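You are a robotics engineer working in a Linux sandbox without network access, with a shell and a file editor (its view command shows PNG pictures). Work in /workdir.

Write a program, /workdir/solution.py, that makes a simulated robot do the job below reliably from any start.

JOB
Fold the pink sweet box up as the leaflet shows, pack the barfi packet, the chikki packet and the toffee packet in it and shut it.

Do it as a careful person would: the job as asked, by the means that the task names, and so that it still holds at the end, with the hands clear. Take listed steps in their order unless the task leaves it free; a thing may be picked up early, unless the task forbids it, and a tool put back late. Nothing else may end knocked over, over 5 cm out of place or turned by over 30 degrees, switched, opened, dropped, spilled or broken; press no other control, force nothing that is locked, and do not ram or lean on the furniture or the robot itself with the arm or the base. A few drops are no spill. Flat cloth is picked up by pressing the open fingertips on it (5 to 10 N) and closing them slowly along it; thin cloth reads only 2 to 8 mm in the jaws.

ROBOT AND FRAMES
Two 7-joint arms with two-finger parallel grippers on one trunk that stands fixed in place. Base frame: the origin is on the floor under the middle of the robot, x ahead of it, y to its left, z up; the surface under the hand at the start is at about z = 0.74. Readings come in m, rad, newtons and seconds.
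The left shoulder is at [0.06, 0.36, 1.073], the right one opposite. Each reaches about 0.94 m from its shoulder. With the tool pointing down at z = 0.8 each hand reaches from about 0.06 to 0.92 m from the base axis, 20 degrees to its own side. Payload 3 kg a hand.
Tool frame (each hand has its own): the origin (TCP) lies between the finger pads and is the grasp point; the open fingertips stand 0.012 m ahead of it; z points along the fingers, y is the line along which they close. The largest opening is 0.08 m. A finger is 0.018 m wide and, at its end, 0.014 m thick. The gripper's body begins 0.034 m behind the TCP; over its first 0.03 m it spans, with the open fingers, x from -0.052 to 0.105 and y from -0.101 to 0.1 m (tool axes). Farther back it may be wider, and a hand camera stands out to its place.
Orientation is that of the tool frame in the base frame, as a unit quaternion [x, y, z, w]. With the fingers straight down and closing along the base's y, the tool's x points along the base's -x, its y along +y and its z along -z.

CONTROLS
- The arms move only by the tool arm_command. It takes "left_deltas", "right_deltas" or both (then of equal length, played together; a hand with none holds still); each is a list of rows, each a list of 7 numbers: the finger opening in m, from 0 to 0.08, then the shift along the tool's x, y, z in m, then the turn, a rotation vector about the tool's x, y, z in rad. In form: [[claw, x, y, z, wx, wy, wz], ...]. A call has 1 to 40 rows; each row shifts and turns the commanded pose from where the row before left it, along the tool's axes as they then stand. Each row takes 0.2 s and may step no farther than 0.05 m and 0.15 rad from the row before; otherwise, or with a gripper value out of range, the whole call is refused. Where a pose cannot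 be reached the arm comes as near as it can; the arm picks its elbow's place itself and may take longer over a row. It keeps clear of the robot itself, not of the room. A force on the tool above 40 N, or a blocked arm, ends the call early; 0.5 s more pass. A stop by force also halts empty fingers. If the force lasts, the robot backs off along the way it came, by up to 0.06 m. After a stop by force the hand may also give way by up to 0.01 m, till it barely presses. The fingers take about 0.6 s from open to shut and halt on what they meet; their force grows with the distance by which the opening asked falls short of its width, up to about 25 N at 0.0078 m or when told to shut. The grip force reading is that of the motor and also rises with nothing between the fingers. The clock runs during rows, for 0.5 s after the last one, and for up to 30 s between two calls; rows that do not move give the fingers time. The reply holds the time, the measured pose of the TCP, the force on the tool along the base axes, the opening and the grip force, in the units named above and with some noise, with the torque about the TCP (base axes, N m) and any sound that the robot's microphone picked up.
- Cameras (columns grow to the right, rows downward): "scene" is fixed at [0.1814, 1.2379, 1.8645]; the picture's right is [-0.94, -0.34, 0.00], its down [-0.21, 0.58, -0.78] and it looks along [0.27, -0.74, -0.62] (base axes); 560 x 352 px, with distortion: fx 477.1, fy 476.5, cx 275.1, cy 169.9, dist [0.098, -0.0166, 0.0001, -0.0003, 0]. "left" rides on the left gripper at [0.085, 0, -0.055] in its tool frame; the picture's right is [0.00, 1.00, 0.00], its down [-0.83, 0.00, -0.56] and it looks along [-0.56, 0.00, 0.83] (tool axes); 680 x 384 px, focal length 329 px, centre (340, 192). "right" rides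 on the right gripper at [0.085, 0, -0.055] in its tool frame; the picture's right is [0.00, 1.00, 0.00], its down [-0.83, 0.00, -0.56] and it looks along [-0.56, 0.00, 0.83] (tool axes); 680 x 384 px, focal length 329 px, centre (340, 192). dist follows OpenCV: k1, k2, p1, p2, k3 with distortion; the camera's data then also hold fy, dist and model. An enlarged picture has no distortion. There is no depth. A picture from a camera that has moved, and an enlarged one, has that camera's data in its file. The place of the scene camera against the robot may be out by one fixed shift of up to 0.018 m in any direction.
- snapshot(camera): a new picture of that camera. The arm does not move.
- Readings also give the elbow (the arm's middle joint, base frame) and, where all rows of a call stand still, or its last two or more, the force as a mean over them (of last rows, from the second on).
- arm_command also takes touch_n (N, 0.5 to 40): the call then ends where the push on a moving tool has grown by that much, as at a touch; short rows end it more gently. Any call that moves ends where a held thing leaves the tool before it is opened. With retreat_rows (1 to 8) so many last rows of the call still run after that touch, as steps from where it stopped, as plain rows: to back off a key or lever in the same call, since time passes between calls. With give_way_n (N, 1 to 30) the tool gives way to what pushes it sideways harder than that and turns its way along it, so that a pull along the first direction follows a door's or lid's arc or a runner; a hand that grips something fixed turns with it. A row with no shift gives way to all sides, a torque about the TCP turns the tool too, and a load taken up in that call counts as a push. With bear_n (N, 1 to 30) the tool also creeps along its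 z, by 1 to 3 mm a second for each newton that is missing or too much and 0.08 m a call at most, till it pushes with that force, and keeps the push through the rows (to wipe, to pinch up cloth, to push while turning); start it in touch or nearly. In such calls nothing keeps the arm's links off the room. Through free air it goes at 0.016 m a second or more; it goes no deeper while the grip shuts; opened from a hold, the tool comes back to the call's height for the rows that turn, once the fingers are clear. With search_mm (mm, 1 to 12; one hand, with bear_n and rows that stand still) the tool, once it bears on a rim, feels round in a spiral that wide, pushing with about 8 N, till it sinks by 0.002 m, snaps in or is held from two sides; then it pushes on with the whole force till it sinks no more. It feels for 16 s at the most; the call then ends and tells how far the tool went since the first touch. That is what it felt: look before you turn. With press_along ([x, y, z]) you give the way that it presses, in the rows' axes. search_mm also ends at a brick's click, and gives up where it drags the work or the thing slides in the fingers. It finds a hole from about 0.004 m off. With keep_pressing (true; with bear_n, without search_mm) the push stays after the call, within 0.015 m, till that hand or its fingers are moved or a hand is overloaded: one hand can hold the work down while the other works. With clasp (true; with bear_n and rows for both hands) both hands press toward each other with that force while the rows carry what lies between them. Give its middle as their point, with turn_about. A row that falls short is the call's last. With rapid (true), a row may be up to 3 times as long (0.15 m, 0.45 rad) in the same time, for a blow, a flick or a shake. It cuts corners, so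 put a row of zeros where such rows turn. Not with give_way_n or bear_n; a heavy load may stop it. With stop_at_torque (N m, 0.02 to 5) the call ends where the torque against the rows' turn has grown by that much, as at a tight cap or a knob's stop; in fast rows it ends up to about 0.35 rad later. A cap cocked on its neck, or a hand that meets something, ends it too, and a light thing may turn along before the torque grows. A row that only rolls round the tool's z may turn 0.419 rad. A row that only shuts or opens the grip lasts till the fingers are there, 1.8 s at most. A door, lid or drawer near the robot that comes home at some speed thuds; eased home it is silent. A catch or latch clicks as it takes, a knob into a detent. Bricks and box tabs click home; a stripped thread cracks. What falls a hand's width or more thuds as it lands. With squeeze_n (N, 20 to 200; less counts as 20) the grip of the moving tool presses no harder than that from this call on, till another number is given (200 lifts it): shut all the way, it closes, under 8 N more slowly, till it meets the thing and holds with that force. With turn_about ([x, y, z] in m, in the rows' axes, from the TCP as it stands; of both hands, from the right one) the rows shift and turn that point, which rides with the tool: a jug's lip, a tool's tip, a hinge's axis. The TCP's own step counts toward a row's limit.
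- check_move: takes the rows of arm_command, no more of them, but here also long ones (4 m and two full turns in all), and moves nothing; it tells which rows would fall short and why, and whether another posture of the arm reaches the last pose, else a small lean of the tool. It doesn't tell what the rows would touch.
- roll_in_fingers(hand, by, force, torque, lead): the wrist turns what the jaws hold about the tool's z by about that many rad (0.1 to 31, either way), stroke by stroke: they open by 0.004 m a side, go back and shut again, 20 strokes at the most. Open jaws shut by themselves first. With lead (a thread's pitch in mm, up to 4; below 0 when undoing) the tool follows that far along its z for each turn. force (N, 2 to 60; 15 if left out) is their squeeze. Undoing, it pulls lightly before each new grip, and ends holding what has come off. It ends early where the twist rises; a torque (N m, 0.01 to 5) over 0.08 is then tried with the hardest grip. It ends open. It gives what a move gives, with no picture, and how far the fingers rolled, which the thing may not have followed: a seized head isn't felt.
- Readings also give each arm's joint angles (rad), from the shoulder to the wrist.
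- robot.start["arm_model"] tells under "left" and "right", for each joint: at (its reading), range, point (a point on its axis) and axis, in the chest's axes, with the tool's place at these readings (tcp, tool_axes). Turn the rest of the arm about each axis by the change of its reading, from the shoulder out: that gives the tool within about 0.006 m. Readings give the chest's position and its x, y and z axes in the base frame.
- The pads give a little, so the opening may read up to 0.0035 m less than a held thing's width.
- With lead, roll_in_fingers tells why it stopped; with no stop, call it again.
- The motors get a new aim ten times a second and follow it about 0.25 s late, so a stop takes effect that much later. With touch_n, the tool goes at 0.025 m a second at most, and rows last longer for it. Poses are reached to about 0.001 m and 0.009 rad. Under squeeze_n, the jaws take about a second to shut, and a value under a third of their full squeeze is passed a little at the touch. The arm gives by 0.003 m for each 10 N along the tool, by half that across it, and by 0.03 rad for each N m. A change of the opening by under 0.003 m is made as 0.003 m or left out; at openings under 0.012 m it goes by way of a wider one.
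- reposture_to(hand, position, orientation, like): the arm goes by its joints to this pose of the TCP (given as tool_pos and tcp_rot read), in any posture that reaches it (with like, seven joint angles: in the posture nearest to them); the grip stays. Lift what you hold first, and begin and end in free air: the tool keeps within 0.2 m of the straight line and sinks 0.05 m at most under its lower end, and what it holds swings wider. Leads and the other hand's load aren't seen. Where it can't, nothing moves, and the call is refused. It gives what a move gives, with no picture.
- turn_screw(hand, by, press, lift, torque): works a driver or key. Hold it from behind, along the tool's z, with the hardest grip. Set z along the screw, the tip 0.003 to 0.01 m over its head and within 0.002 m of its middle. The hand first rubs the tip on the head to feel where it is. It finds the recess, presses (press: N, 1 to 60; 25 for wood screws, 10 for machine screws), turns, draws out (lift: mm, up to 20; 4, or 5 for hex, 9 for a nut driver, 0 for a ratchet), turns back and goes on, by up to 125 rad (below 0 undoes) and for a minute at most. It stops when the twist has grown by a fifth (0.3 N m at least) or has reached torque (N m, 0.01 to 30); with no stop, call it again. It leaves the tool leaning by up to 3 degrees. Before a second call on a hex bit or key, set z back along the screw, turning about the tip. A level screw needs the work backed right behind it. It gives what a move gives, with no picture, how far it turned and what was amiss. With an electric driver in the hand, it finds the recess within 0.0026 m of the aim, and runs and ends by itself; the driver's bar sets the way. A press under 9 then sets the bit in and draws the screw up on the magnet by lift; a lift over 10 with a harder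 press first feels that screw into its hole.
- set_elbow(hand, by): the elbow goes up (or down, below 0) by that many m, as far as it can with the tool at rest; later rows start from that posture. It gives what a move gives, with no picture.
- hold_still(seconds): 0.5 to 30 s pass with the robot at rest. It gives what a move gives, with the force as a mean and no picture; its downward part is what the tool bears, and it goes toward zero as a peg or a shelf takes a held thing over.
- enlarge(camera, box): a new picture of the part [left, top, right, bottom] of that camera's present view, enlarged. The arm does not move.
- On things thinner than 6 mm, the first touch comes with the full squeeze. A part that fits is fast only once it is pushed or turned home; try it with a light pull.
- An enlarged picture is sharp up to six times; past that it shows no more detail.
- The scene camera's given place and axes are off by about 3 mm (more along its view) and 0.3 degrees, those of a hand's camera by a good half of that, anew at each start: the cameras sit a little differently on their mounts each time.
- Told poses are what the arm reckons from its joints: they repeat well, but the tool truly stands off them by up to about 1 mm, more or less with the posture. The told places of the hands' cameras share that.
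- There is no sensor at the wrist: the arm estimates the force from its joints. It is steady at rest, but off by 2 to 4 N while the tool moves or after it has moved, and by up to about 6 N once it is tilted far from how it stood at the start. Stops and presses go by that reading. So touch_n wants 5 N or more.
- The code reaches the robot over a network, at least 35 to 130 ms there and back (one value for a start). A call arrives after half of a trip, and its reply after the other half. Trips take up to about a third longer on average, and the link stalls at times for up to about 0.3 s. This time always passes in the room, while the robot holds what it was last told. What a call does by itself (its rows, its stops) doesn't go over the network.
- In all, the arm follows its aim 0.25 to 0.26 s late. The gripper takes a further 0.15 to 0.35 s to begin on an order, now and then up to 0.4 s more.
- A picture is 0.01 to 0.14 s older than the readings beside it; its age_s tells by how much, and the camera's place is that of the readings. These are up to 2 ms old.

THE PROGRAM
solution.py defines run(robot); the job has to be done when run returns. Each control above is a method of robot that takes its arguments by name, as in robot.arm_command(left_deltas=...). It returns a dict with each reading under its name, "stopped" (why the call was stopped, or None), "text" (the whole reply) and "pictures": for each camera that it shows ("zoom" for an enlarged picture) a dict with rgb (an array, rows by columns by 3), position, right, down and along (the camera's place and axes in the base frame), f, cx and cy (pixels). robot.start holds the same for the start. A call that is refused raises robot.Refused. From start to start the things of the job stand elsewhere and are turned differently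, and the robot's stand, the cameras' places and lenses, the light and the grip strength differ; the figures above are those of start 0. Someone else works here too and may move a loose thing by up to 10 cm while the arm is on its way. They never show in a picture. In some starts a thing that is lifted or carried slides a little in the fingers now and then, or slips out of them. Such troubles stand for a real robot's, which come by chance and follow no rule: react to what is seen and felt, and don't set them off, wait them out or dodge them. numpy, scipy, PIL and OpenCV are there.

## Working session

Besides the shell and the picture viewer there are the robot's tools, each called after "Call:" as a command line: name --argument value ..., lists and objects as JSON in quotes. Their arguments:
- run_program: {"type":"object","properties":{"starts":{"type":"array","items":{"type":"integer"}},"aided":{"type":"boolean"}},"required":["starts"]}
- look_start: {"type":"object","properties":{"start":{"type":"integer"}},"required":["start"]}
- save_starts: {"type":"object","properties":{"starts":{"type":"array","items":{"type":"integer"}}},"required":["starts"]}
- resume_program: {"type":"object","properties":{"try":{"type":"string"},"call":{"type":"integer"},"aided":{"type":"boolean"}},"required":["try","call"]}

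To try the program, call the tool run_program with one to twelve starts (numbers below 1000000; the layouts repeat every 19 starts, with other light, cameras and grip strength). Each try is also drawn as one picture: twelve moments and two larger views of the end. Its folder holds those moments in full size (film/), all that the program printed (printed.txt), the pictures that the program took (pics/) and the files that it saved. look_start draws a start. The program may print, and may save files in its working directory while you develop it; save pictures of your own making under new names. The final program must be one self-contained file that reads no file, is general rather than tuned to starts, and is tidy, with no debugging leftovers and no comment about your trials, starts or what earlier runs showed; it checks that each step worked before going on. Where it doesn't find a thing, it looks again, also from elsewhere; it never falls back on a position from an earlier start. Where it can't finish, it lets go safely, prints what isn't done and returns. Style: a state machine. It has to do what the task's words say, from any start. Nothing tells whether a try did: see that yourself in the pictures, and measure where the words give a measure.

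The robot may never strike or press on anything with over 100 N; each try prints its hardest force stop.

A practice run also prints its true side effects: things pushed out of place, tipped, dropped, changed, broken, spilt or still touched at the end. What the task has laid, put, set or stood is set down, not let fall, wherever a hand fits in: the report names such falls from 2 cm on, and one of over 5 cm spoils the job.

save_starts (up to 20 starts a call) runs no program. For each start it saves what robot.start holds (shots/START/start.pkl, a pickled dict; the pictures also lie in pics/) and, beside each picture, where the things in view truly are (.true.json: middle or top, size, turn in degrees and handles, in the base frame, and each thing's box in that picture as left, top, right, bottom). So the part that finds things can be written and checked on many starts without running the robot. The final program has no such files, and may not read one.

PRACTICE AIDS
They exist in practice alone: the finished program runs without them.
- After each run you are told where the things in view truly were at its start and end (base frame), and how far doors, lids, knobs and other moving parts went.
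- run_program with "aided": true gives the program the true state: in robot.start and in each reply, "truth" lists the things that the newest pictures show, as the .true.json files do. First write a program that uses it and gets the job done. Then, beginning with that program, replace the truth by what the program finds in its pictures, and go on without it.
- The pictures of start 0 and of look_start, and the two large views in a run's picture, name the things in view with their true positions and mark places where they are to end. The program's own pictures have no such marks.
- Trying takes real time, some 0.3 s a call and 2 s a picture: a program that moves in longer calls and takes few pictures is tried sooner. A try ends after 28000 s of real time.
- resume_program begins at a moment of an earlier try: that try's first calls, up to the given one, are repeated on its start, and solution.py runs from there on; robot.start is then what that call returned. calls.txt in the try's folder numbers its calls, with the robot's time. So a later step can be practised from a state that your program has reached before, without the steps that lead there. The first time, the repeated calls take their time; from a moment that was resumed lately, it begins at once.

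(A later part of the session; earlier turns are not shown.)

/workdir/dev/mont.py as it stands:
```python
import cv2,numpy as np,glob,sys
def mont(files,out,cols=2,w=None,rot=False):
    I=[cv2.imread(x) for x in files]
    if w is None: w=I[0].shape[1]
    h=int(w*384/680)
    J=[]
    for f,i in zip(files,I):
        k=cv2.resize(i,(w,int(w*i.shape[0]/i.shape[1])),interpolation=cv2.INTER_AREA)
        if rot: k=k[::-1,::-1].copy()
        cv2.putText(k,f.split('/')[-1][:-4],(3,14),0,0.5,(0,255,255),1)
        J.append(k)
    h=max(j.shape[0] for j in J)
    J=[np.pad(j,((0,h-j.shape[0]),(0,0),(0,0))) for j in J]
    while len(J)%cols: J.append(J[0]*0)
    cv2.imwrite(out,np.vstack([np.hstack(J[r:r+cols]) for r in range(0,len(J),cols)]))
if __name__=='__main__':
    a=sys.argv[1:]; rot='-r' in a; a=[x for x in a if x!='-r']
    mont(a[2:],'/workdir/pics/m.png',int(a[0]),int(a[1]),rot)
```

Call:
run_program --starts '[0,1,9]' --aided true

```text
start 0: the program ran to its end; ended at 254 s after 140 calls; force stops 0; side effects: none; picture: runs/037_start0/film.png
truly, at the start (base frame, m): pink sweet box middle [0.569, 0.142, 0.741], turned -101.0 degrees; barfi packet middle [0.665, -0.184, 0.758], turned 156.0 degrees; pink sweet box inside top [0.573, 0.141, 0.743], turned -101.0 degrees; chikki packet middle [0.631, -0.262, 0.758], turned 156.0 degrees; toffee packet middle [0.596, -0.34, 0.758], turned 156.0 degrees; pink sweet box back wall middle [0.657, 0.125, 0.741], turned to -0.0 degrees (shut 90.0, open 0.0); pink sweet box left back ear middle [0.677, 0.237, 0.741], turned to 0.0 degrees (shut 90.0, open 0.0); pink sweet box left outer wall middle [0.593, 0.269, 0.741], turned to -0.0 degrees (shut 90.0, open 0.0); pink sweet box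 lid middle [0.744, 0.109, 0.741], turned to -0.0 degrees (shut 90.0, open 0.0); pink sweet box left lid wing middle [0.763, 0.215, 0.741], turned to 0.0 degrees (shut 90.0, open 0.0); pink sweet box left wall top middle [0.6, 0.307, 0.741], turned to 0.0 degrees (shut 90.0, open 0.0); pink sweet box front wall middle [0.481, 0.158, 0.741], turned to 0.0 degrees (shut 90.0, open 0.0); pink sweet box right back ear middle [0.635, 0.014, 0.741], turned to 0.0 degrees (shut 90.0, open 0.0); pink sweet box left front ear middle [0.504, 0.27, 0.741], turned to -0.0 degrees (shut 90.0, open 0.0); pink sweet box left inner wall middle [0.607, 0.344, 0.741], turned to 0.0 degrees (shut 90.0, open 0.0); pink sweet box right outer wall middle [0.545, 0.015, 0.741], turned to -0.0 degrees (shut 90.0, open 0.0)
truly, at the end (base frame, m): pink sweet box middle [0.585, 0.266, 0.741], turned -90.0 degrees; barfi packet middle [0.665, -0.184, 0.758], turned 156.0 degrees; pink sweet box inside top [0.589, 0.266, 0.743], turned -90.0 degrees; chikki packet middle [0.631, -0.262, 0.758], turned 156.0 degrees; pink sweet box left lid wing middle [0.686, 0.374, 0.855], turned to 0.1 degrees (shut 90.0, open 0.0); pink sweet box right lid wing middle [0.686, 0.157, 0.855], turned to -1.4 degrees (shut 90.0, open 0.0); pink sweet box right back ear middle [0.629, 0.173, 0.782], turned to 84.4 degrees (shut 90.0, open 0.0); pink sweet box left back ear middle [0.653, 0.38, 0.773], turned to -0.6 degrees (shut 90.0, open 0.0); pink sweet box left front ear middle [0.527, 0.38, 0.775], turned to -1.0 degrees (shut 90.0, open 0.0); pink sweet box right front ear middle [0.526, 0.152, 0.775], turned to -1.0 degrees (shut 90.0, open 0.0); pink sweet box left inner wall middle [0.586, 0.472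, 0.742], turned to 0.1 degrees (shut 90.0, open 0.0); pink sweet box tuck flap middle [0.717, 0.265, 0.934], turned to 0.7 degrees (shut 90.0, open 0.0); pink sweet box right inner wall middle [0.584, 0.06, 0.742], turned to 0.2 degrees (shut 90.0, open 0.0); pink sweet box left wall top middle [0.586, 0.434, 0.742], turned to 0.1 degrees (shut 90.0, open 0.0); pink sweet box right wall top middle [0.584, 0.098, 0.742], turned to -0.2 degrees (shut 90.0, open 0.0); pink sweet box left outer wall middle [0.586, 0.395, 0.742], turned to 0.0 degrees (shut 90.0, open 0.0)
truly, parts that move: pink sweet box back wall turns from 90 (shut) to 0 (open) degrees: -0 at the start, -0 to 141.8 on the way, 67.7 at the end; pink sweet box left back ear turns from 90 (shut) to 0 (open) degrees: 0 at the start, -11.7 to 0.1 on the way, -0.6 at the end; pink sweet box left outer wall turns from 90 (shut) to 0 (open) degrees: -0 at the start, -0 to 0.1 on the way, 0 at the end; pink sweet box lid turns from 90 (shut) to 0 (open) degrees: -0 at the start, -0 to 9.1 on the way, -0 at the end; pink sweet box left lid wing turns from 90 (shut) to 0 (open) degrees: 0 at the start, 0 to 0.1 on the way, 0.1 at the end; pink sweet box left wall top turns from 90 (shut) to 0 (open) degrees: 0 at the start, 0 to 0.1 on the way, 0.1 at the end; pink sweet box front wall turns from 90 (shut) to 0 (open) degrees: 0 at the start, 0 to 140.9 on the way, 82.7 at the end; pink sweet box right back ear turns from 90 (shut) to 0 (open) degrees: 0 at the start, -11.7 to 146.1 on the way, 84.4 at the end
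The box is packed and shut.

start 1: the program ran to its end; ended at 48 s after 29 calls; force stops 0; side effects: none; picture: runs/037_start1/film.png
truly, at the start (base frame, m): pink sweet box middle [0.513, 0.113, 0.741], turned -117.0 degrees; barfi packet middle [0.475, -0.241, 0.758], turned -129.0 degrees; pink sweet box inside top [0.517, 0.112, 0.743], turned -117.0 degrees; chikki packet middle [0.541, -0.295, 0.758], turned -129.0 degrees; toffee packet middle [0.607, -0.348, 0.758], turned -129.0 degrees; sweets board middle [0.541, -0.295, 0.745], turned -129.0 degrees; pink sweet box back wall middle [0.593, 0.073, 0.741], turned to -0.0 degrees (shut 90.0, open 0.0); pink sweet box left back ear middle [0.643, 0.175, 0.741], turned to 0.0 degrees (shut 90.0, open 0.0); pink sweet box left outer wall middle [0.572, 0.228, 0.741], turned to -0.0 degrees (shut 90.0, open 0.0); pink sweet box left wall top middle [0.589, 0.263, 0.741], turned to 0.0 degrees (shut 90.0, open 0.0); pink sweet box lid middle [0.671, 0.033, 0.741], turned to -0.0 degrees (shut 90.0, open 0.0); pink sweet box left lid wing middle [0.72, 0.13, 0.741], turned to 0.0 degrees (shut 90.0, open 0.0); pink sweet box front wall middle [0.434, 0.154, 0.741], turned to 0.0 degrees (shut 90.0, open 0.0); pink sweet box left front ear middle [0.486, 0.255, 0.741], turned to -0.0 degrees (shut 90.0, open 0.0); pink sweet box right back ear middle [0.54, -0.028, 0.741], turned to 0.0 degrees (shut 90.0, open 0.0); pink sweet box left inner wall middle [0.606, 0.297, 0.741], turned to 0.0 degrees (shut 90.0, open 0.0)
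truly, at the end (base frame, m): pink sweet box middle [0.513, 0.113, 0.741], turned -117.0 degrees; barfi packet middle [0.475, -0.241, 0.758], turned -129.0 degrees; pink sweet box inside top [0.517, 0.112, 0.743], turned -117.0 degrees; chikki packet middle [0.541, -0.295, 0.758], turned -129.0 degrees; toffee packet middle [0.607, -0.348, 0.758], turned -129.0 degrees; pink sweet box right front ear middle [0.383, 0.052, 0.741], turned to -0.0 degrees (shut 90.0, open 0.0); pink sweet box front wall middle [0.434, 0.154, 0.741], turned to 0.0 degrees (shut 90.0, open 0.0); pink sweet box right inner wall middle [0.42, -0.07, 0.741], turned to 0.0 degrees (shut 90.0, open 0.0); sweets board middle [0.541, -0.295, 0.745], turned -129.0 degrees; pink sweet box right wall top middle [0.437, -0.036, 0.741], turned to 0.0 degrees (shut 90.0, open 0.0); pink sweet box right outer wall middle [0.455, -0.002, 0.741], turned to -0.0 degrees (shut 90.0, open 0.0); pink sweet box left front ear middle [0.486, 0.255, 0.741], turned to -0.0 degrees (shut 90.0, open 0.0)
truly, parts that move: pink sweet box back wall turns from 90 (shut) to 0 (open) degrees: -0 at the start, -0 to -0 on the way, -0 at the end; pink sweet box left back ear turns from 90 (shut) to 0 (open) degrees: 0 at the start, 0 to 0 on the way, 0 at the end; pink sweet box left outer wall turns from 90 (shut) to 0 (open) degrees: -0 at the start, -0 to -0 on the way, -0 at the end; pink sweet box left wall top turns from 90 (shut) to 0 (open) degrees: 0 at the start, 0 to 0 on the way, 0 at the end; pink sweet box lid turns from 90 (shut) to 0 (open) degrees: -0 at the start, -0 to -0 on the way, -0 at the end; pink sweet box left lid wing turns from 90 (shut) to 0 (open) degrees: 0 at the start, 0 to 0 on the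 way, 0 at the end; pink sweet box front wall turns from 90 (shut) to 0 (open) degrees: 0 at the start, 0 to 0 on the way, 0 at the end; pink sweet box left front ear turns from 90 (shut) to 0 (open) degrees: -0 at the start, -0 to -0 on the way, -0 at the end
find the blank: the blank is not to be seen
find the blank: the blank is not to be seen
find the blank: the blank is not to be seen
Not done: find the blank and what follows.

start 9: the program ran to its end; ended at 273 s after 139 calls; force stops 0; side effects: none; picture: runs/037_start9/film.png
truly, at the start (base frame, m): pink sweet box middle [0.506, 0.162, 0.741], turned -46.0 degrees; barfi packet middle [0.426, -0.218, 0.758], turned -147.0 degrees; pink sweet box inside top [0.509, 0.165, 0.743], turned -46.0 degrees; chikki packet middle [0.472, -0.29, 0.758], turned -147.0 degrees; toffee packet middle [0.518, -0.361, 0.758], turned -147.0 degrees; sweets board middle [0.472, -0.29, 0.745], turned -147.0 degrees; sweet box leaflet middle [0.84, 0.029, 0.873], turned -99.0 degrees; pink sweet box right back ear middle [0.649, 0.141, 0.741], turned to 0.0 degrees (shut 90.0, open 0.0); pink sweet box right outer wall middle [0.596, 0.069, 0.741], turned to -0.0 degrees (shut 90.0, open 0.0); pink sweet box right lid wing middle [0.709, 0.207, 0.741], turned to 0.0 degrees (shut 90.0, open 0.0); pink sweet box right wall top middle [0.623, 0.041, 0.741], turned to 0.0 degrees (shut 90.0, open 0.0); pink sweet box right inner wall middle [0.649, 0.013, 0.741], turned to 0.0 degrees (shut 90.0, open 0.0); pink sweet box back wall middle [0.571, 0.224, 0.741], turned to -0.0 degrees (shut 90.0, open 0.0); pink sweet box lid middle [0.635, 0.285, 0.741], turned to -0.0 degrees (shut 90.0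, open 0.0); pink sweet box right front ear middle [0.522, 0.019, 0.741], turned to -0.0 degrees (shut 90.0, open 0.0); pink sweet box front wall middle [0.442, 0.1, 0.741], turned to 0.0 degrees (shut 90.0, open 0.0)
truly, at the end (base frame, m): pink sweet box middle [0.583, 0.262, 0.741], turned -90.0 degrees; barfi packet middle [0.426, -0.218, 0.758], turned -147.0 degrees; pink sweet box inside top [0.587, 0.262, 0.743], turned -90.0 degrees; chikki packet middle [0.472, -0.29, 0.758], turned -147.0 degrees; toffee packet middle [0.518, -0.361, 0.758], turned -147.0 degrees; pink sweet box right lid wing middle [0.683, 0.153, 0.856], turned to -1.5 degrees (shut 90.0, open 0.0); pink sweet box left lid wing middle [0.683, 0.37, 0.856], turned to 0.2 degrees (shut 90.0, open 0.0); pink sweet box right back ear middle [0.627, 0.17, 0.782], turned to 86.2 degrees (shut 90.0, open 0.0); pink sweet box right front ear middle [0.525, 0.148, 0.775], turned to -1.0 degrees (shut 90.0, open 0.0); pink sweet box left back ear middle [0.651, 0.376, 0.773], turned to -3.6 degrees (shut 90.0, open 0.0); pink sweet box left front ear middle [0.525, 0.376, 0.775], turned to -1.0 degrees (shut 90.0, open 0.0); pink sweet box tuck flap middle [0.713, 0.262, 0.935], turned to 0.8 degrees (shut 90.0, open 0.0); pink sweet box left inner wall middle [0.584, 0.468, 0.742], turned to 0.0 degrees (shut 90.0, open 0.0); pink sweet box right inner wall middle [0.583, 0.056, 0.742], turned to 0.2 degrees (shut 90.0, open 0.0); pink sweet box right wall top middle [0.583, 0.094, 0.742], turned to -0.3 degrees (shut 90.0, open 0.0); pink sweet box left wall top middle [0.584, 0.43, 0.742], turned to 0.0 degrees (shut 90.0, open 0.0)
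truly, parts that move: pink sweet box right back ear turns from 90 (shut) to 0 (open) degrees: 0 at the start, -16 to 147.6 on the way, 86.2 at the end; pink sweet box right outer wall turns from 90 (shut) to 0 (open) degrees: -0 at the start, -0 to 0.9 on the way, 0 at the end; pink sweet box right lid wing turns from 90 (shut) to 0 (open) degrees: 0 at the start, -1.7 to 0 on the way, -1.5 at the end; pink sweet box right wall top turns from 90 (shut) to 0 (open) degrees: 0 at the start, -0.3 to 0 on the way, -0.3 at the end; pink sweet box right inner wall turns from 90 (shut) to 0 (open) degrees: 0 at the start, 0 to 0.3 on the way, 0.2 at the end; pink sweet box back wall turns from 90 (shut) to 0 (open) degrees: -0 at the start, -0 to 143.5 on the way, 68.9 at the end; pink sweet box lid turns from 90 (shut) to 0 (open) degrees: -0 at the start, -0.6 to 8.9 on the way, -0.6 at the end; pink sweet box right front ear turns from 90 (shut) to 0 (open) degrees: -0 at the start, -11 to -0 on the way, -1 at the end
The box is packed and shut.
```

```bash
cd /workdir; for s in 0 9; do cut -c1-200 runs/037_start$s/log.txt; done; head -8 runs/037_start1/log.txt | cut -c1-200
```

```text
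== find the blank #0 t=0
  look#3l 0.14 at [617.5  96.3] 99.5 true[52.9 40.3] -110.2  
  look#5l 0.98 at [569.7 145.9] -10.7 true[ 0.2 -4.2] -0.0  
== calibrate the cameras #5 t=6
  look#15r 0.97 at [569.7 142.3] -10.8 true[-0.4 -0.7] 0.1  
  calib z 740.4 true[-0.5 -1.2] -0.0 [-0.28, 0.15, 0.44, -0.01, 0.07, 0.02] [-0.04, 0.02, -0.11, -0.02, -0.01, 0.02] [np.float64(0.96), np.float64(0.97), np.float64(0.97), np.float64(0.97)]
== lift the front wall #16 t=26
  look#18l 0.98 at [569.8 143. ] -10.7 true[-0.3 -1.4] -0.0 F=1 
  look#25l 0.97 at [569.7 143.2] -10.8 true[-0.3 -1.5] 0.2  
  look#33l 0.97 at [570.5 143.8] -11.3 true[ 0.1 -2. ] 0.2 F=15 
== fold the front wall #33 t=49
  look#35l 0.98 at [570.4 143.9] -11.3 true[ 0.1 -2.1] 0.2 F=15 
  look#43l 0.97 at [569.6 143.3] -11.3 true[-0.  -1.9] 0.1  
  look#49l 0.94 at [570.5 143.3] -11.5 true[-0.3 -1.6] -0.0 F=83 
== raise the back wall #49 t=82
  look#51l 0.94 at [570.5 143.2] -11.4 true[-0.4 -1.5] -0.0 B=-1 
  look#57l 0.96 at [569.1 142.3] -11.5 true[-0.5 -1.3] 0.0  
  look#65l 0.96 at [535.2 179.5] -0.1 true[-0.2 -1.2] 0.0 rbe=3/0 
  look#83l 0.91 at [537.7 177.2] 0.1 true[-0.4 -1.2] 0.2 B=45 
== fold the back wall #83 t=146
  look#85l 0.91 at [538.1 177.3] 0.1 true[-0.8 -1.3] 0.1 B=46 
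  look#95l 0.91 at [536.6 176.9] -0.1 true[-0.7 -0.9] 0.1 B=45 
  look#104l 0.94 at [536.2 177.4] 0.1 true[-0.3 -1.4] -0.1 B=82 
== fold the right back ear #104 t=194
  look#109r 0.95 at [535.9 176.7] -0.1 ? B=82 rbe=-1 
  look#112r 0.95 at [536.1 176.4] -0.0 true[-0.9 -0.5] 0.1 B=82 
  look#122r 0.93 at [585.7 265.2] -0.6 true[-0.7  0.2] 0.2 B=80 
  look#133r 0.93 at [585.6 266.2] -0.5 true[-0.5 -0.6] 0.2 B=68 rbe=87 
!! The box is packed and shut.
== find the blank #0 t=0
  look#3l 0.16 at [597.7 160.9] 147.2 true[77.6 48.1] -103.4  
  look#5l 0.98 at [505.  164.7] 43.9 true[-0.7 -2.5] -0.2  
== calibrate the cameras #5 t=6
  look#15r 0.95 at [505.8 163. ] 43.9 true[ 0.1 -1. ] -0.1 lbe=3/0 
  calib z 738.9 true[ 0.2 -0.9] -0.2 [-0.25, 0.77, -0.28, 0.05, 0.02, -0.02] [0.06, -0.48, 0.53, -0.06, -0.02, -0.01] [np.float64(0.99), np.float64(0.97), np.float64(0.95), np.float64(0.94)]
== lift the front wall #16 t=28
  look#18r 0.95 at [505.2 163. ] 44.0 true[ 0.6 -1.3] -0.2 F=-1 lbe=4/0 rfe=4/-0 
  look#23r 0.94 at [505.4 163. ] 44.0 true[ 0.3 -1.1] -0.3 lfe=7/0 lbe=4/0 
  look#31r 0.92 at [506.1 163.6] 44.2 true[ 0.1 -1.6] 0.0 F=11/14 lfe=6/0 lbe=4/0 
== fold the front wall #31 t=50
  look#33r 0.92 at [506.1 163.5] 44.3 true[ 0.1 -1.6] -0.1 F=11/14 lfe=7/0 lbe=4/0 
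  look#41r 0.91 at [505.4 163.5] 44.2 true[-0.2 -1.4] -0.1 lfe=6/0 lbe=4/0 
  look#47r 0.93 at [506.7 163.3] 44.8 true[-0.4 -1.4] -0.1 F=85 lbe=4/0 
== raise the back wall #47 t=83
  look#52l 0.98 at [505.4 162.8] 44.7 true[-0.3 -1. ] -0.2 B=-0 
  look#55l 0.97 at [505.5 163.1] 44.7 true[-0.7 -1.2] -0.1 rfe=2/-1 
  look#63l 0.97 at [432.7 181.4] 0.0 true[ 0.4 -2.2] -0.1  
  look#81l 0.92 at [433.4 179.3] 0.2 true[-0.3 -1.2] -0.2 B=45 rbe=3/0 rw=3/0 
== fold the back wall #81 t=158
  look#83l 0.93 at [433.3 179.6] 0.2 true[-0.2 -1.5] -0.2 B=46 rw=3/0 
  look#93l 0.92 at [432.1 178.6] 0.1 true[-0.2 -1.6] -0.0 B=45 rw=3/0 
  look#102l 0.93 at [430.9 177.6] 0.1 true[ 0.9 -0.5] -0.0 B=83 
== fold the right back ear #102 t=208
  look#107r 0.93 at [429.1 178.2] 0.2 true[ 1.7 -1.6] 0.2 B=83 rbe=-4 
  look#110r 0.92 at [429.3 178.4] 0.2 true[ 1.9 -1.5] -0.1 B=82 
  look#121r 0.91 at [583.1 264.5] 0.1 true[ 1.9 -1.5] -0.1 B=80 
  look#132r 0.83 at [583.8 264.2] -0.1 true[ 0.8 -1.5] -0.1 B=69 rbe=89/86 
!! The box is packed and shut.
== find the blank #0 t=0
  look#3l 0.16 at [558.   35.4] 85.4 true[74.1 51.1] -112.3  
  look#5l 0.14 at [547.4  57.4] 81.5 true[50.3 42.2] -108.4  
  look#7l 0.11 at [609.6 132.7] -142.8 true[ 88.6 -43. ] 115.9  
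!! find the blank: the blank is not to be seen
   >> #8 left hand out of reach, approached as far as the arm can: row 12 (row 12: joint 2, 4 at its end (1 is at the shoulder); short by 0.017 m and 0.035 rad)
   >> #9 right hand out of reach, approached as far as the arm can: row 9 (row 9: joint 2, 4 at its end (1 is at the shoulder); short by 0.04 m and 0.105 rad)
  look#12l 0.16 at [558.3  35.5] 85.6 true[74.1 51.1] -112.4  
```

```bash
cd /workdir; ls runs/037_start1/pics | head -8; python3 dev/mont.py 2 680 runs/037_start1/pics/003_left.png runs/037_start1/pics/005_left.png runs/037_start9/pics/003_left.png runs/037_start9/pics/132_right.png
```

```text
000_left.json
000_left.png
000_right.json
000_right.png
000_scene.json
000_scene.png
003_left.json
003_left.png[ WARN:0@0.026] global loadsave.cpp:275 findDecoder imread_('runs/037_start1/pics/005_left.png'): can't open/read file: check file path/integrity
[ WARN:0@0.039] global loadsave.cpp:275 findDecoder imread_('runs/037_start9/pics/132_right.png'): can't open/read file: check file path/integrity
Traceback (most recent call last):
  File "/workdir/dev/mont.py", line 18, in <module>
    mont(a[2:],'/workdir/pics/m.png',int(a[0]),int(a[1]),rot)
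    ~~~~^^^^^^^^^^^^^^^^^^^^^^^^^^^^^^^^^^^^^^^^^^^^^^^^^^^^^
  File "/workdir/dev/mont.py", line 8, in mont
    k=cv2.resize(i,(w,int(w*i.shape[0]/i.shape[1])),interpolation=cv2.INTER_AREA)
                            ^^^^^^^
AttributeError: 'NoneType' object has no attribute 'shape'
```

View /workdir/pics/m.png

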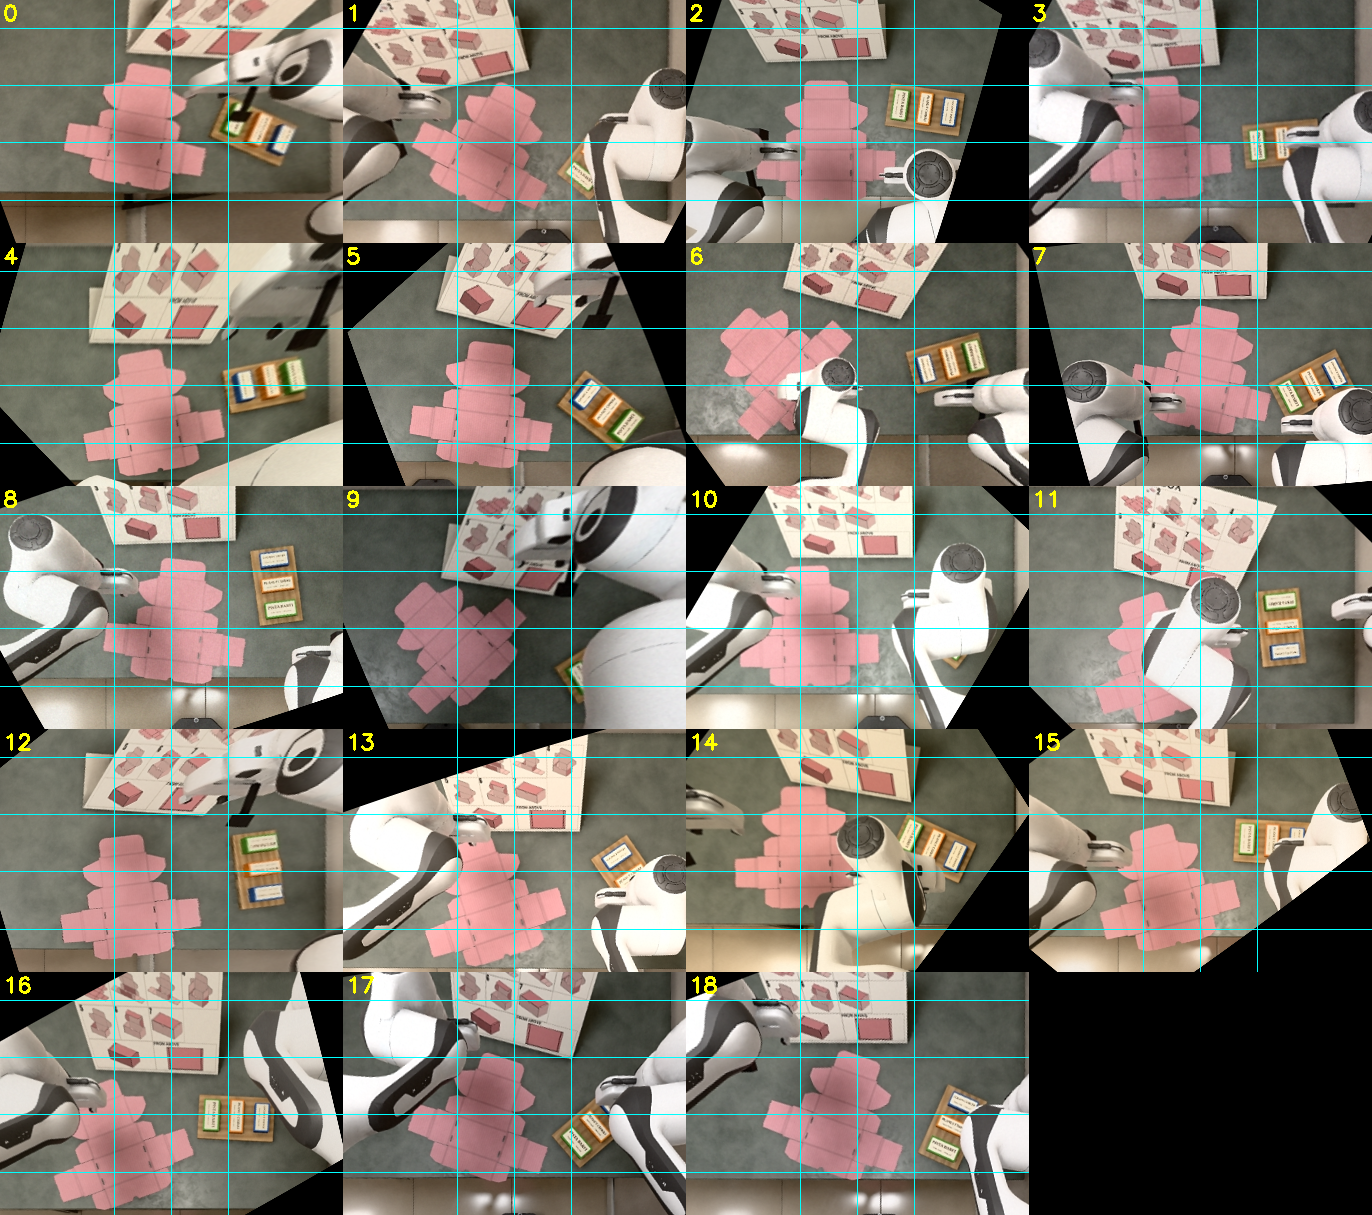

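```bash
cd /workdir && ls && wc -l src/*.py && cat src/a_model.py src/b_arms.py
```

```text
dev
pics
runs
shots
solution.py
src
start0
  119 src/a_model.py
  156 src/b_arms.py
  356 src/c_vision.py
  291 src/d_folds.py
  380 src/e_job.py
   88 src/z_dev.py
 1390 total
"""Fold a roll-end tuck-top box from its flat blank, pack three packets and shut it.

Lengths are in mm and angles in degrees. The box frame has its origin on the table under
the middle of the box's floor, u toward the lid, v to the left and z up. A side is +1 for
left and -1 for right, both for the box's parts and for the hands.
"""
import cv2
import numpy as np
from scipy.spatial.transform import Rotation

LEFT, RIGHT = 1, -1
NAME = {LEFT: "left", RIGHT: "right"}
U, V, Z = np.eye(3)


class Failed(Exception):
    """A step cannot be done."""


# ---------------------------------------------------------------- geometry

def sin(a):
    return np.sin(np.radians(a))


def cos(a):
    return np.cos(np.radians(a))


def vec(*values):
    return np.array(values, float)


def turn(axis, angle=1.0):
    return Rotation.from_rotvec(np.asarray(axis, float) * angle, degrees=True).as_matrix()


def tilt(R, toward, angle):
    """Lean the wrist toward a level direction."""
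    return turn(np.cross(Z, toward), angle) @ R


def facing(azimuth, lean_u=0.0, lean_v=0.0):
    """Fingers down, the camera on the side of the azimuth, the wrist leaning along u and v."""
    return turn((-lean_v, lean_u, 0)) @ turn(Z, azimuth + 180) @ np.diag([-1.0, 1.0, -1.0])


# ---------------------------------------------------------------- the box

HALF_CARD = 1.4
HINGE_U, EAR_V, WALL_V = 54.0, 90.0, 93.3
RIM_Z, LID_LENGTH = 72.4, 104.7


def blank_panels():
    """name: (parent, point on the hinge, hinge axis, outline on the flat blank)"""
    def rectangle(u0, u1, v0, v1):
        return [(u0, v0), (u1, v0), (u1, v1), (u0, v1)]

    notch = [(-124.4 + 11 * sin(a), 11 * cos(a)) for a in range(0, 181, 45)]
    flap = [(229.7, 77), (274, 77), (288, 71), (294, 57)]
    ear = [(57, 90), (122.3, 90), (120.8, 115), (106.2, 139.5), (61, 139.5), (57, 135.5)]
    inner = [(51, 171.1), (48, 239.3), (39, 239.3), (37, 242.5), (20, 242.5), (18, 239.3)]
    wing = [(127, 82.2), (131, 97), (136, 107), (147, 122), (158, 133), (172, 143.3),
            (200, 143.3), (223, 82.2)]
    panels = {
        "floor": (None, (0, 0), U, rectangle(-54, 54, -93.3, 93.3)),
        "front": ("floor", (-54, 0), V, [(-54, -90), (-54, 90), (-124.4, 90), *notch, (-124.4, -90)]),
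        "back": ("floor", (54, 0), -V, rectangle(54, 125, -90, 90)),
        "lid": ("back", (125, 0), -V, rectangle(125, 229.7, -82.5, 82.5)),
        "flap": ("lid", (229.7, 0), -V, flap + [(u, -v) for u, v in flap[::-1]]),
    }
    for side, name in NAME.items():
        for part, parent, outline in (
                ("front ear", "front", [(-u, v) for u, v in ear]),
                ("back ear", "back", ear),
                ("outer wall", "floor", rectangle(-55.5, 55.5, 93.3, 164.2)),
                ("wall top", f"{name} outer wall", rectangle(-55.5, 55.5, 164.2, 171.1)),
                ("inner wall", f"{name} wall top", inner + [(-u, v) for u, v in inner[::-1]]),
                ("wing", "lid", wing)):
            panels[f"{name} {part}"] = (parent, (0, side * outline[0][1]), side * U,
                                        [(u, side * v) for u, v in outline])
    return panels


PANELS = blank_panels()
HINGES = list(PANELS)[1:]


class Box:
    """Where the box stands and how far each of its creases is folded."""

    def __init__(self, origin, yaw, angles=None):
        self.origin, self.yaw = np.array(origin, float), float(yaw)
        self.angles = dict(angles or dict.fromkeys(HINGES, 0.0))
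        self.axes = turn(Z, yaw)

    def placed(self, x, y, yaw):
        return Box((x, y, self.origin[2]), yaw, self.angles)

    def folded(self, angles):
        return Box(self.origin, self.yaw, {**self.angles, **angles})

    def to_base(self, p):
        return self.origin + np.asarray(p, float) @ self.axes.T

    def from_base(self, p):
        return (np.asarray(p, float) - self.origin) @ self.axes

    def frames(self):
        """For each panel, the turn and shift from the flat blank to the base frame."""
        frames = {"floor": (self.axes, self.origin + HALF_CARD * Z)}
        for name in HINGES:
            parent, point, axis, _ = PANELS[name]
            R0, t0 = frames[parent]
            R, p = turn(axis, self.angles[name]), vec(*point, 0)
            frames[name] = (R0 @ R, R0 @ (p - R @ p) + t0)
        return tuple(np.array(x) for x in zip(*frames.values()))


# ---------------------------------------------------------------- the arms

TIP = (0, 0, 12)
FINGER = 13.5
CAMERA, CAMERA_PITCH = (85, 0, -55), 34


def pose(p, R, opening=None, point=TIP):
    """The tool pose that puts a point of the hand at p; opening None leaves the jaws alone."""
    return np.asarray(p, float) - R @ point, R, opening


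def camera_pose(eye, azimuth, pitch):
    """The hand camera at eye, looking pitch degrees off straight down, away from the azimuth."""
    R = tilt(facing(azimuth), vec(cos(azimuth), sin(azimuth), 0), CAMERA_PITCH - pitch)
    return pose(eye, R, 80, CAMERA)


def hand_blocks(opening):
    """Blocks round a hand's fingers, body, camera and wrist, in its tool frame."""
    blocks = [[(-54, 34), (-104, 104), (-100, -32)], [(30, 107), (-24, 24), (-92, -38)],
              [(-50, 50), (-50, 50), (-280, -100)]]
    for way in (1, -1):
        blocks += [[(-12, 12), sorted(way * (opening / 2 + vec(-3, wide))), depth]
                   for wide, depth in ((17, (-8, 16)), (29, (-34, -8)))]
    return np.array(blocks, float)


class Arms:
    """Moves the hands to poses given in the frame of self.box."""

    def __init__(self, robot):
        self.robot, self.reply = robot, robot.start
        self.box = Box((0, 0, 740), 0)
        self.aim = {side: self.measured(side) for side in NAME}
        self.opening = {side: min(self.width(side), 80) for side in NAME}
        self.doubt = dict.fromkeys(NAME, 0.0)
        self.sounds = ""

    def reading(self, side, name):
        return np.array(self.reply[f"{NAME[side]}_{name}"])

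    def measured(self, side):
        return (1000 * self.reading(side, "tool_pos"),
                Rotation.from_quat(self.reading(side, "tcp_rot")).as_matrix())

    def width(self, side):
        return 1000 * float(self.reading(side, "gripper_width"))

    def force(self, side):
        return self.reading(side, "force") @ self.box.axes

    def where(self, side, point=TIP):
        p, R = self.measured(side)
        return self.box.from_base(p + R @ point)

    def aimed(self, side):
        p, R = self.aim[side]
        return self.box.from_base(p), self.box.axes.T @ R

    def accept(self, reply):
        self.reply = reply
        self.sounds += str(reply.get("heard") or "")

    def wait(self, seconds):
        self.accept(self.robot.hold_still(seconds=seconds))

    def raise_elbow(self, side):
        self.accept(self.robot.set_elbow(hand=NAME[side], by=0.2))

    def subdivide(self, paths, step, swing):
        """Base-frame paths of equal length, cut into rows short enough for the robot."""
        rows = {side: [(*self.aim[side], self.opening[side])] for side in paths}
        for targets in zip(*paths.values()):
            legs = [(rows[side], p - rows[side][-1][0], g,
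                     Rotation.from_matrix(rows[side][-1][1].T @ R).as_rotvec(degrees=True))
                    for side, (p, R, g) in zip(paths, targets)]
            count = max(max(1, np.linalg.norm(shift) / step, np.linalg.norm(twist) / swing)
                        for _, shift, _, twist in legs)
            count = int(np.ceil(count - 1e-6))
            for row, shift, g, twist in legs:
                p, R, last = row[-1]
                row += [(p + shift * k / count, R @ turn(twist, k / count), last if g is None else g)
                        for k in range(1, count + 1)]
        return rows

    def move_both(self, paths, step=40, swing=7.5, **options):
        """Play the paths together; tells whether a touch asked for ended the move."""
        box = self.box
        paths = {side: [(box.to_base(p), box.axes @ R, g) for p, R, g in path]
                 for side, path in paths.items()}
        while any(paths.values()):
            rows = self.subdivide(paths, step, swing)
            paths = {side: row[41:] for side, row in rows.items()}
            deltas = {f"{NAME[side]}_deltas": [
                [float(x) for x in (g / 1000, *((p - p0) @ R0 / 1000),
                                    *Rotation.from_matrix(R0.T @ R).as_rotvec())]
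                for (p0, R0, _), (p, R, g) in zip(row, row[1:41])] for side, row in rows.items()}
            self.accept(self.robot.arm_command(**deltas, **options))
            stopped = self.reply["stopped"]
            touched = bool(stopped) and "as was asked" in stopped
            for side, row in rows.items():
                p, R, self.opening[side] = row[:41][-1]
                self.aim[side] = p, R
                if (stopped and not touched) or f"{NAME[side]} hand out of reach" in self.reply["text"]:
                    self.aim[side], self.doubt[side] = self.measured(side), 1.0
                elif touched or "bear_n" in options:
                    self.aim[side], self.doubt[side] = (self.measured(side)[0], R), 1.0
            if touched:
                return True
            if stopped:
                raise Failed(f"a move was stopped: {stopped}")
        return False

    def move(self, side, *path, **options):
        return self.move_both({side: path}, **options)

    def travel(self, side, *path, **options):
        """A move that ends in free air, where the reading shows what the robot's own aim is."""
        self.move(side, *path, **options)
        (p, R), share = self.aim[side], self.doubt[side]
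        self.aim[side] = p + share * (self.measured(side)[0] - p), R
        self.doubt[side] = share / (1 + share)

    def nudge(self, side, shift, opening=None, step=3, **options):
        p, R = self.aimed(side)
        return self.move(side, (p + shift, R, opening), step=step, **options)

    def set_jaws(self, side, opening, **options):
        self.nudge(side, 0, opening, **options)

    def rise(self, side, z):
        p, R = self.aimed(side)
        self.travel(side, (p + Z * max(5, z - self.where(side)[2]), R, None), step=20)

    def bear_down(self, side, newtons, rounds=3):
        """Shift the aim till the hand pushes straight down with this force."""
        for k in range(rounds):
            excess = self.force(side) - newtons * Z
            if k and np.abs(excess).max() < 2:
                break
            self.nudge(side, excess / (3.5, 3.5, 2.5) + U * excess[2] * 0.08)

    def press_on(self, side, u, v, R, newtons, opening=80):
        """Set the fingertips down on flat card and bear on it."""
        p = vec(u, v, 2 * HALF_CARD)
        self.travel(side, pose(p + 100 * Z, R, opening), pose(p + 9 * Z, R), step=30)
        if not self.nudge(side, -20 * Z, touch_n=5):
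            raise Failed("there was no card under the fingers")
        self.bear_down(side, newtons)

    def lookout(self, side, out=200, z=230):
        """A pose beside the box, clear of it, from which the hand's camera sees it."""
        square = self.box.axes.T
        return pose(square @ vec(10, out * side, z), square @ facing(90 * side, 0, 10 * side), 80)
```

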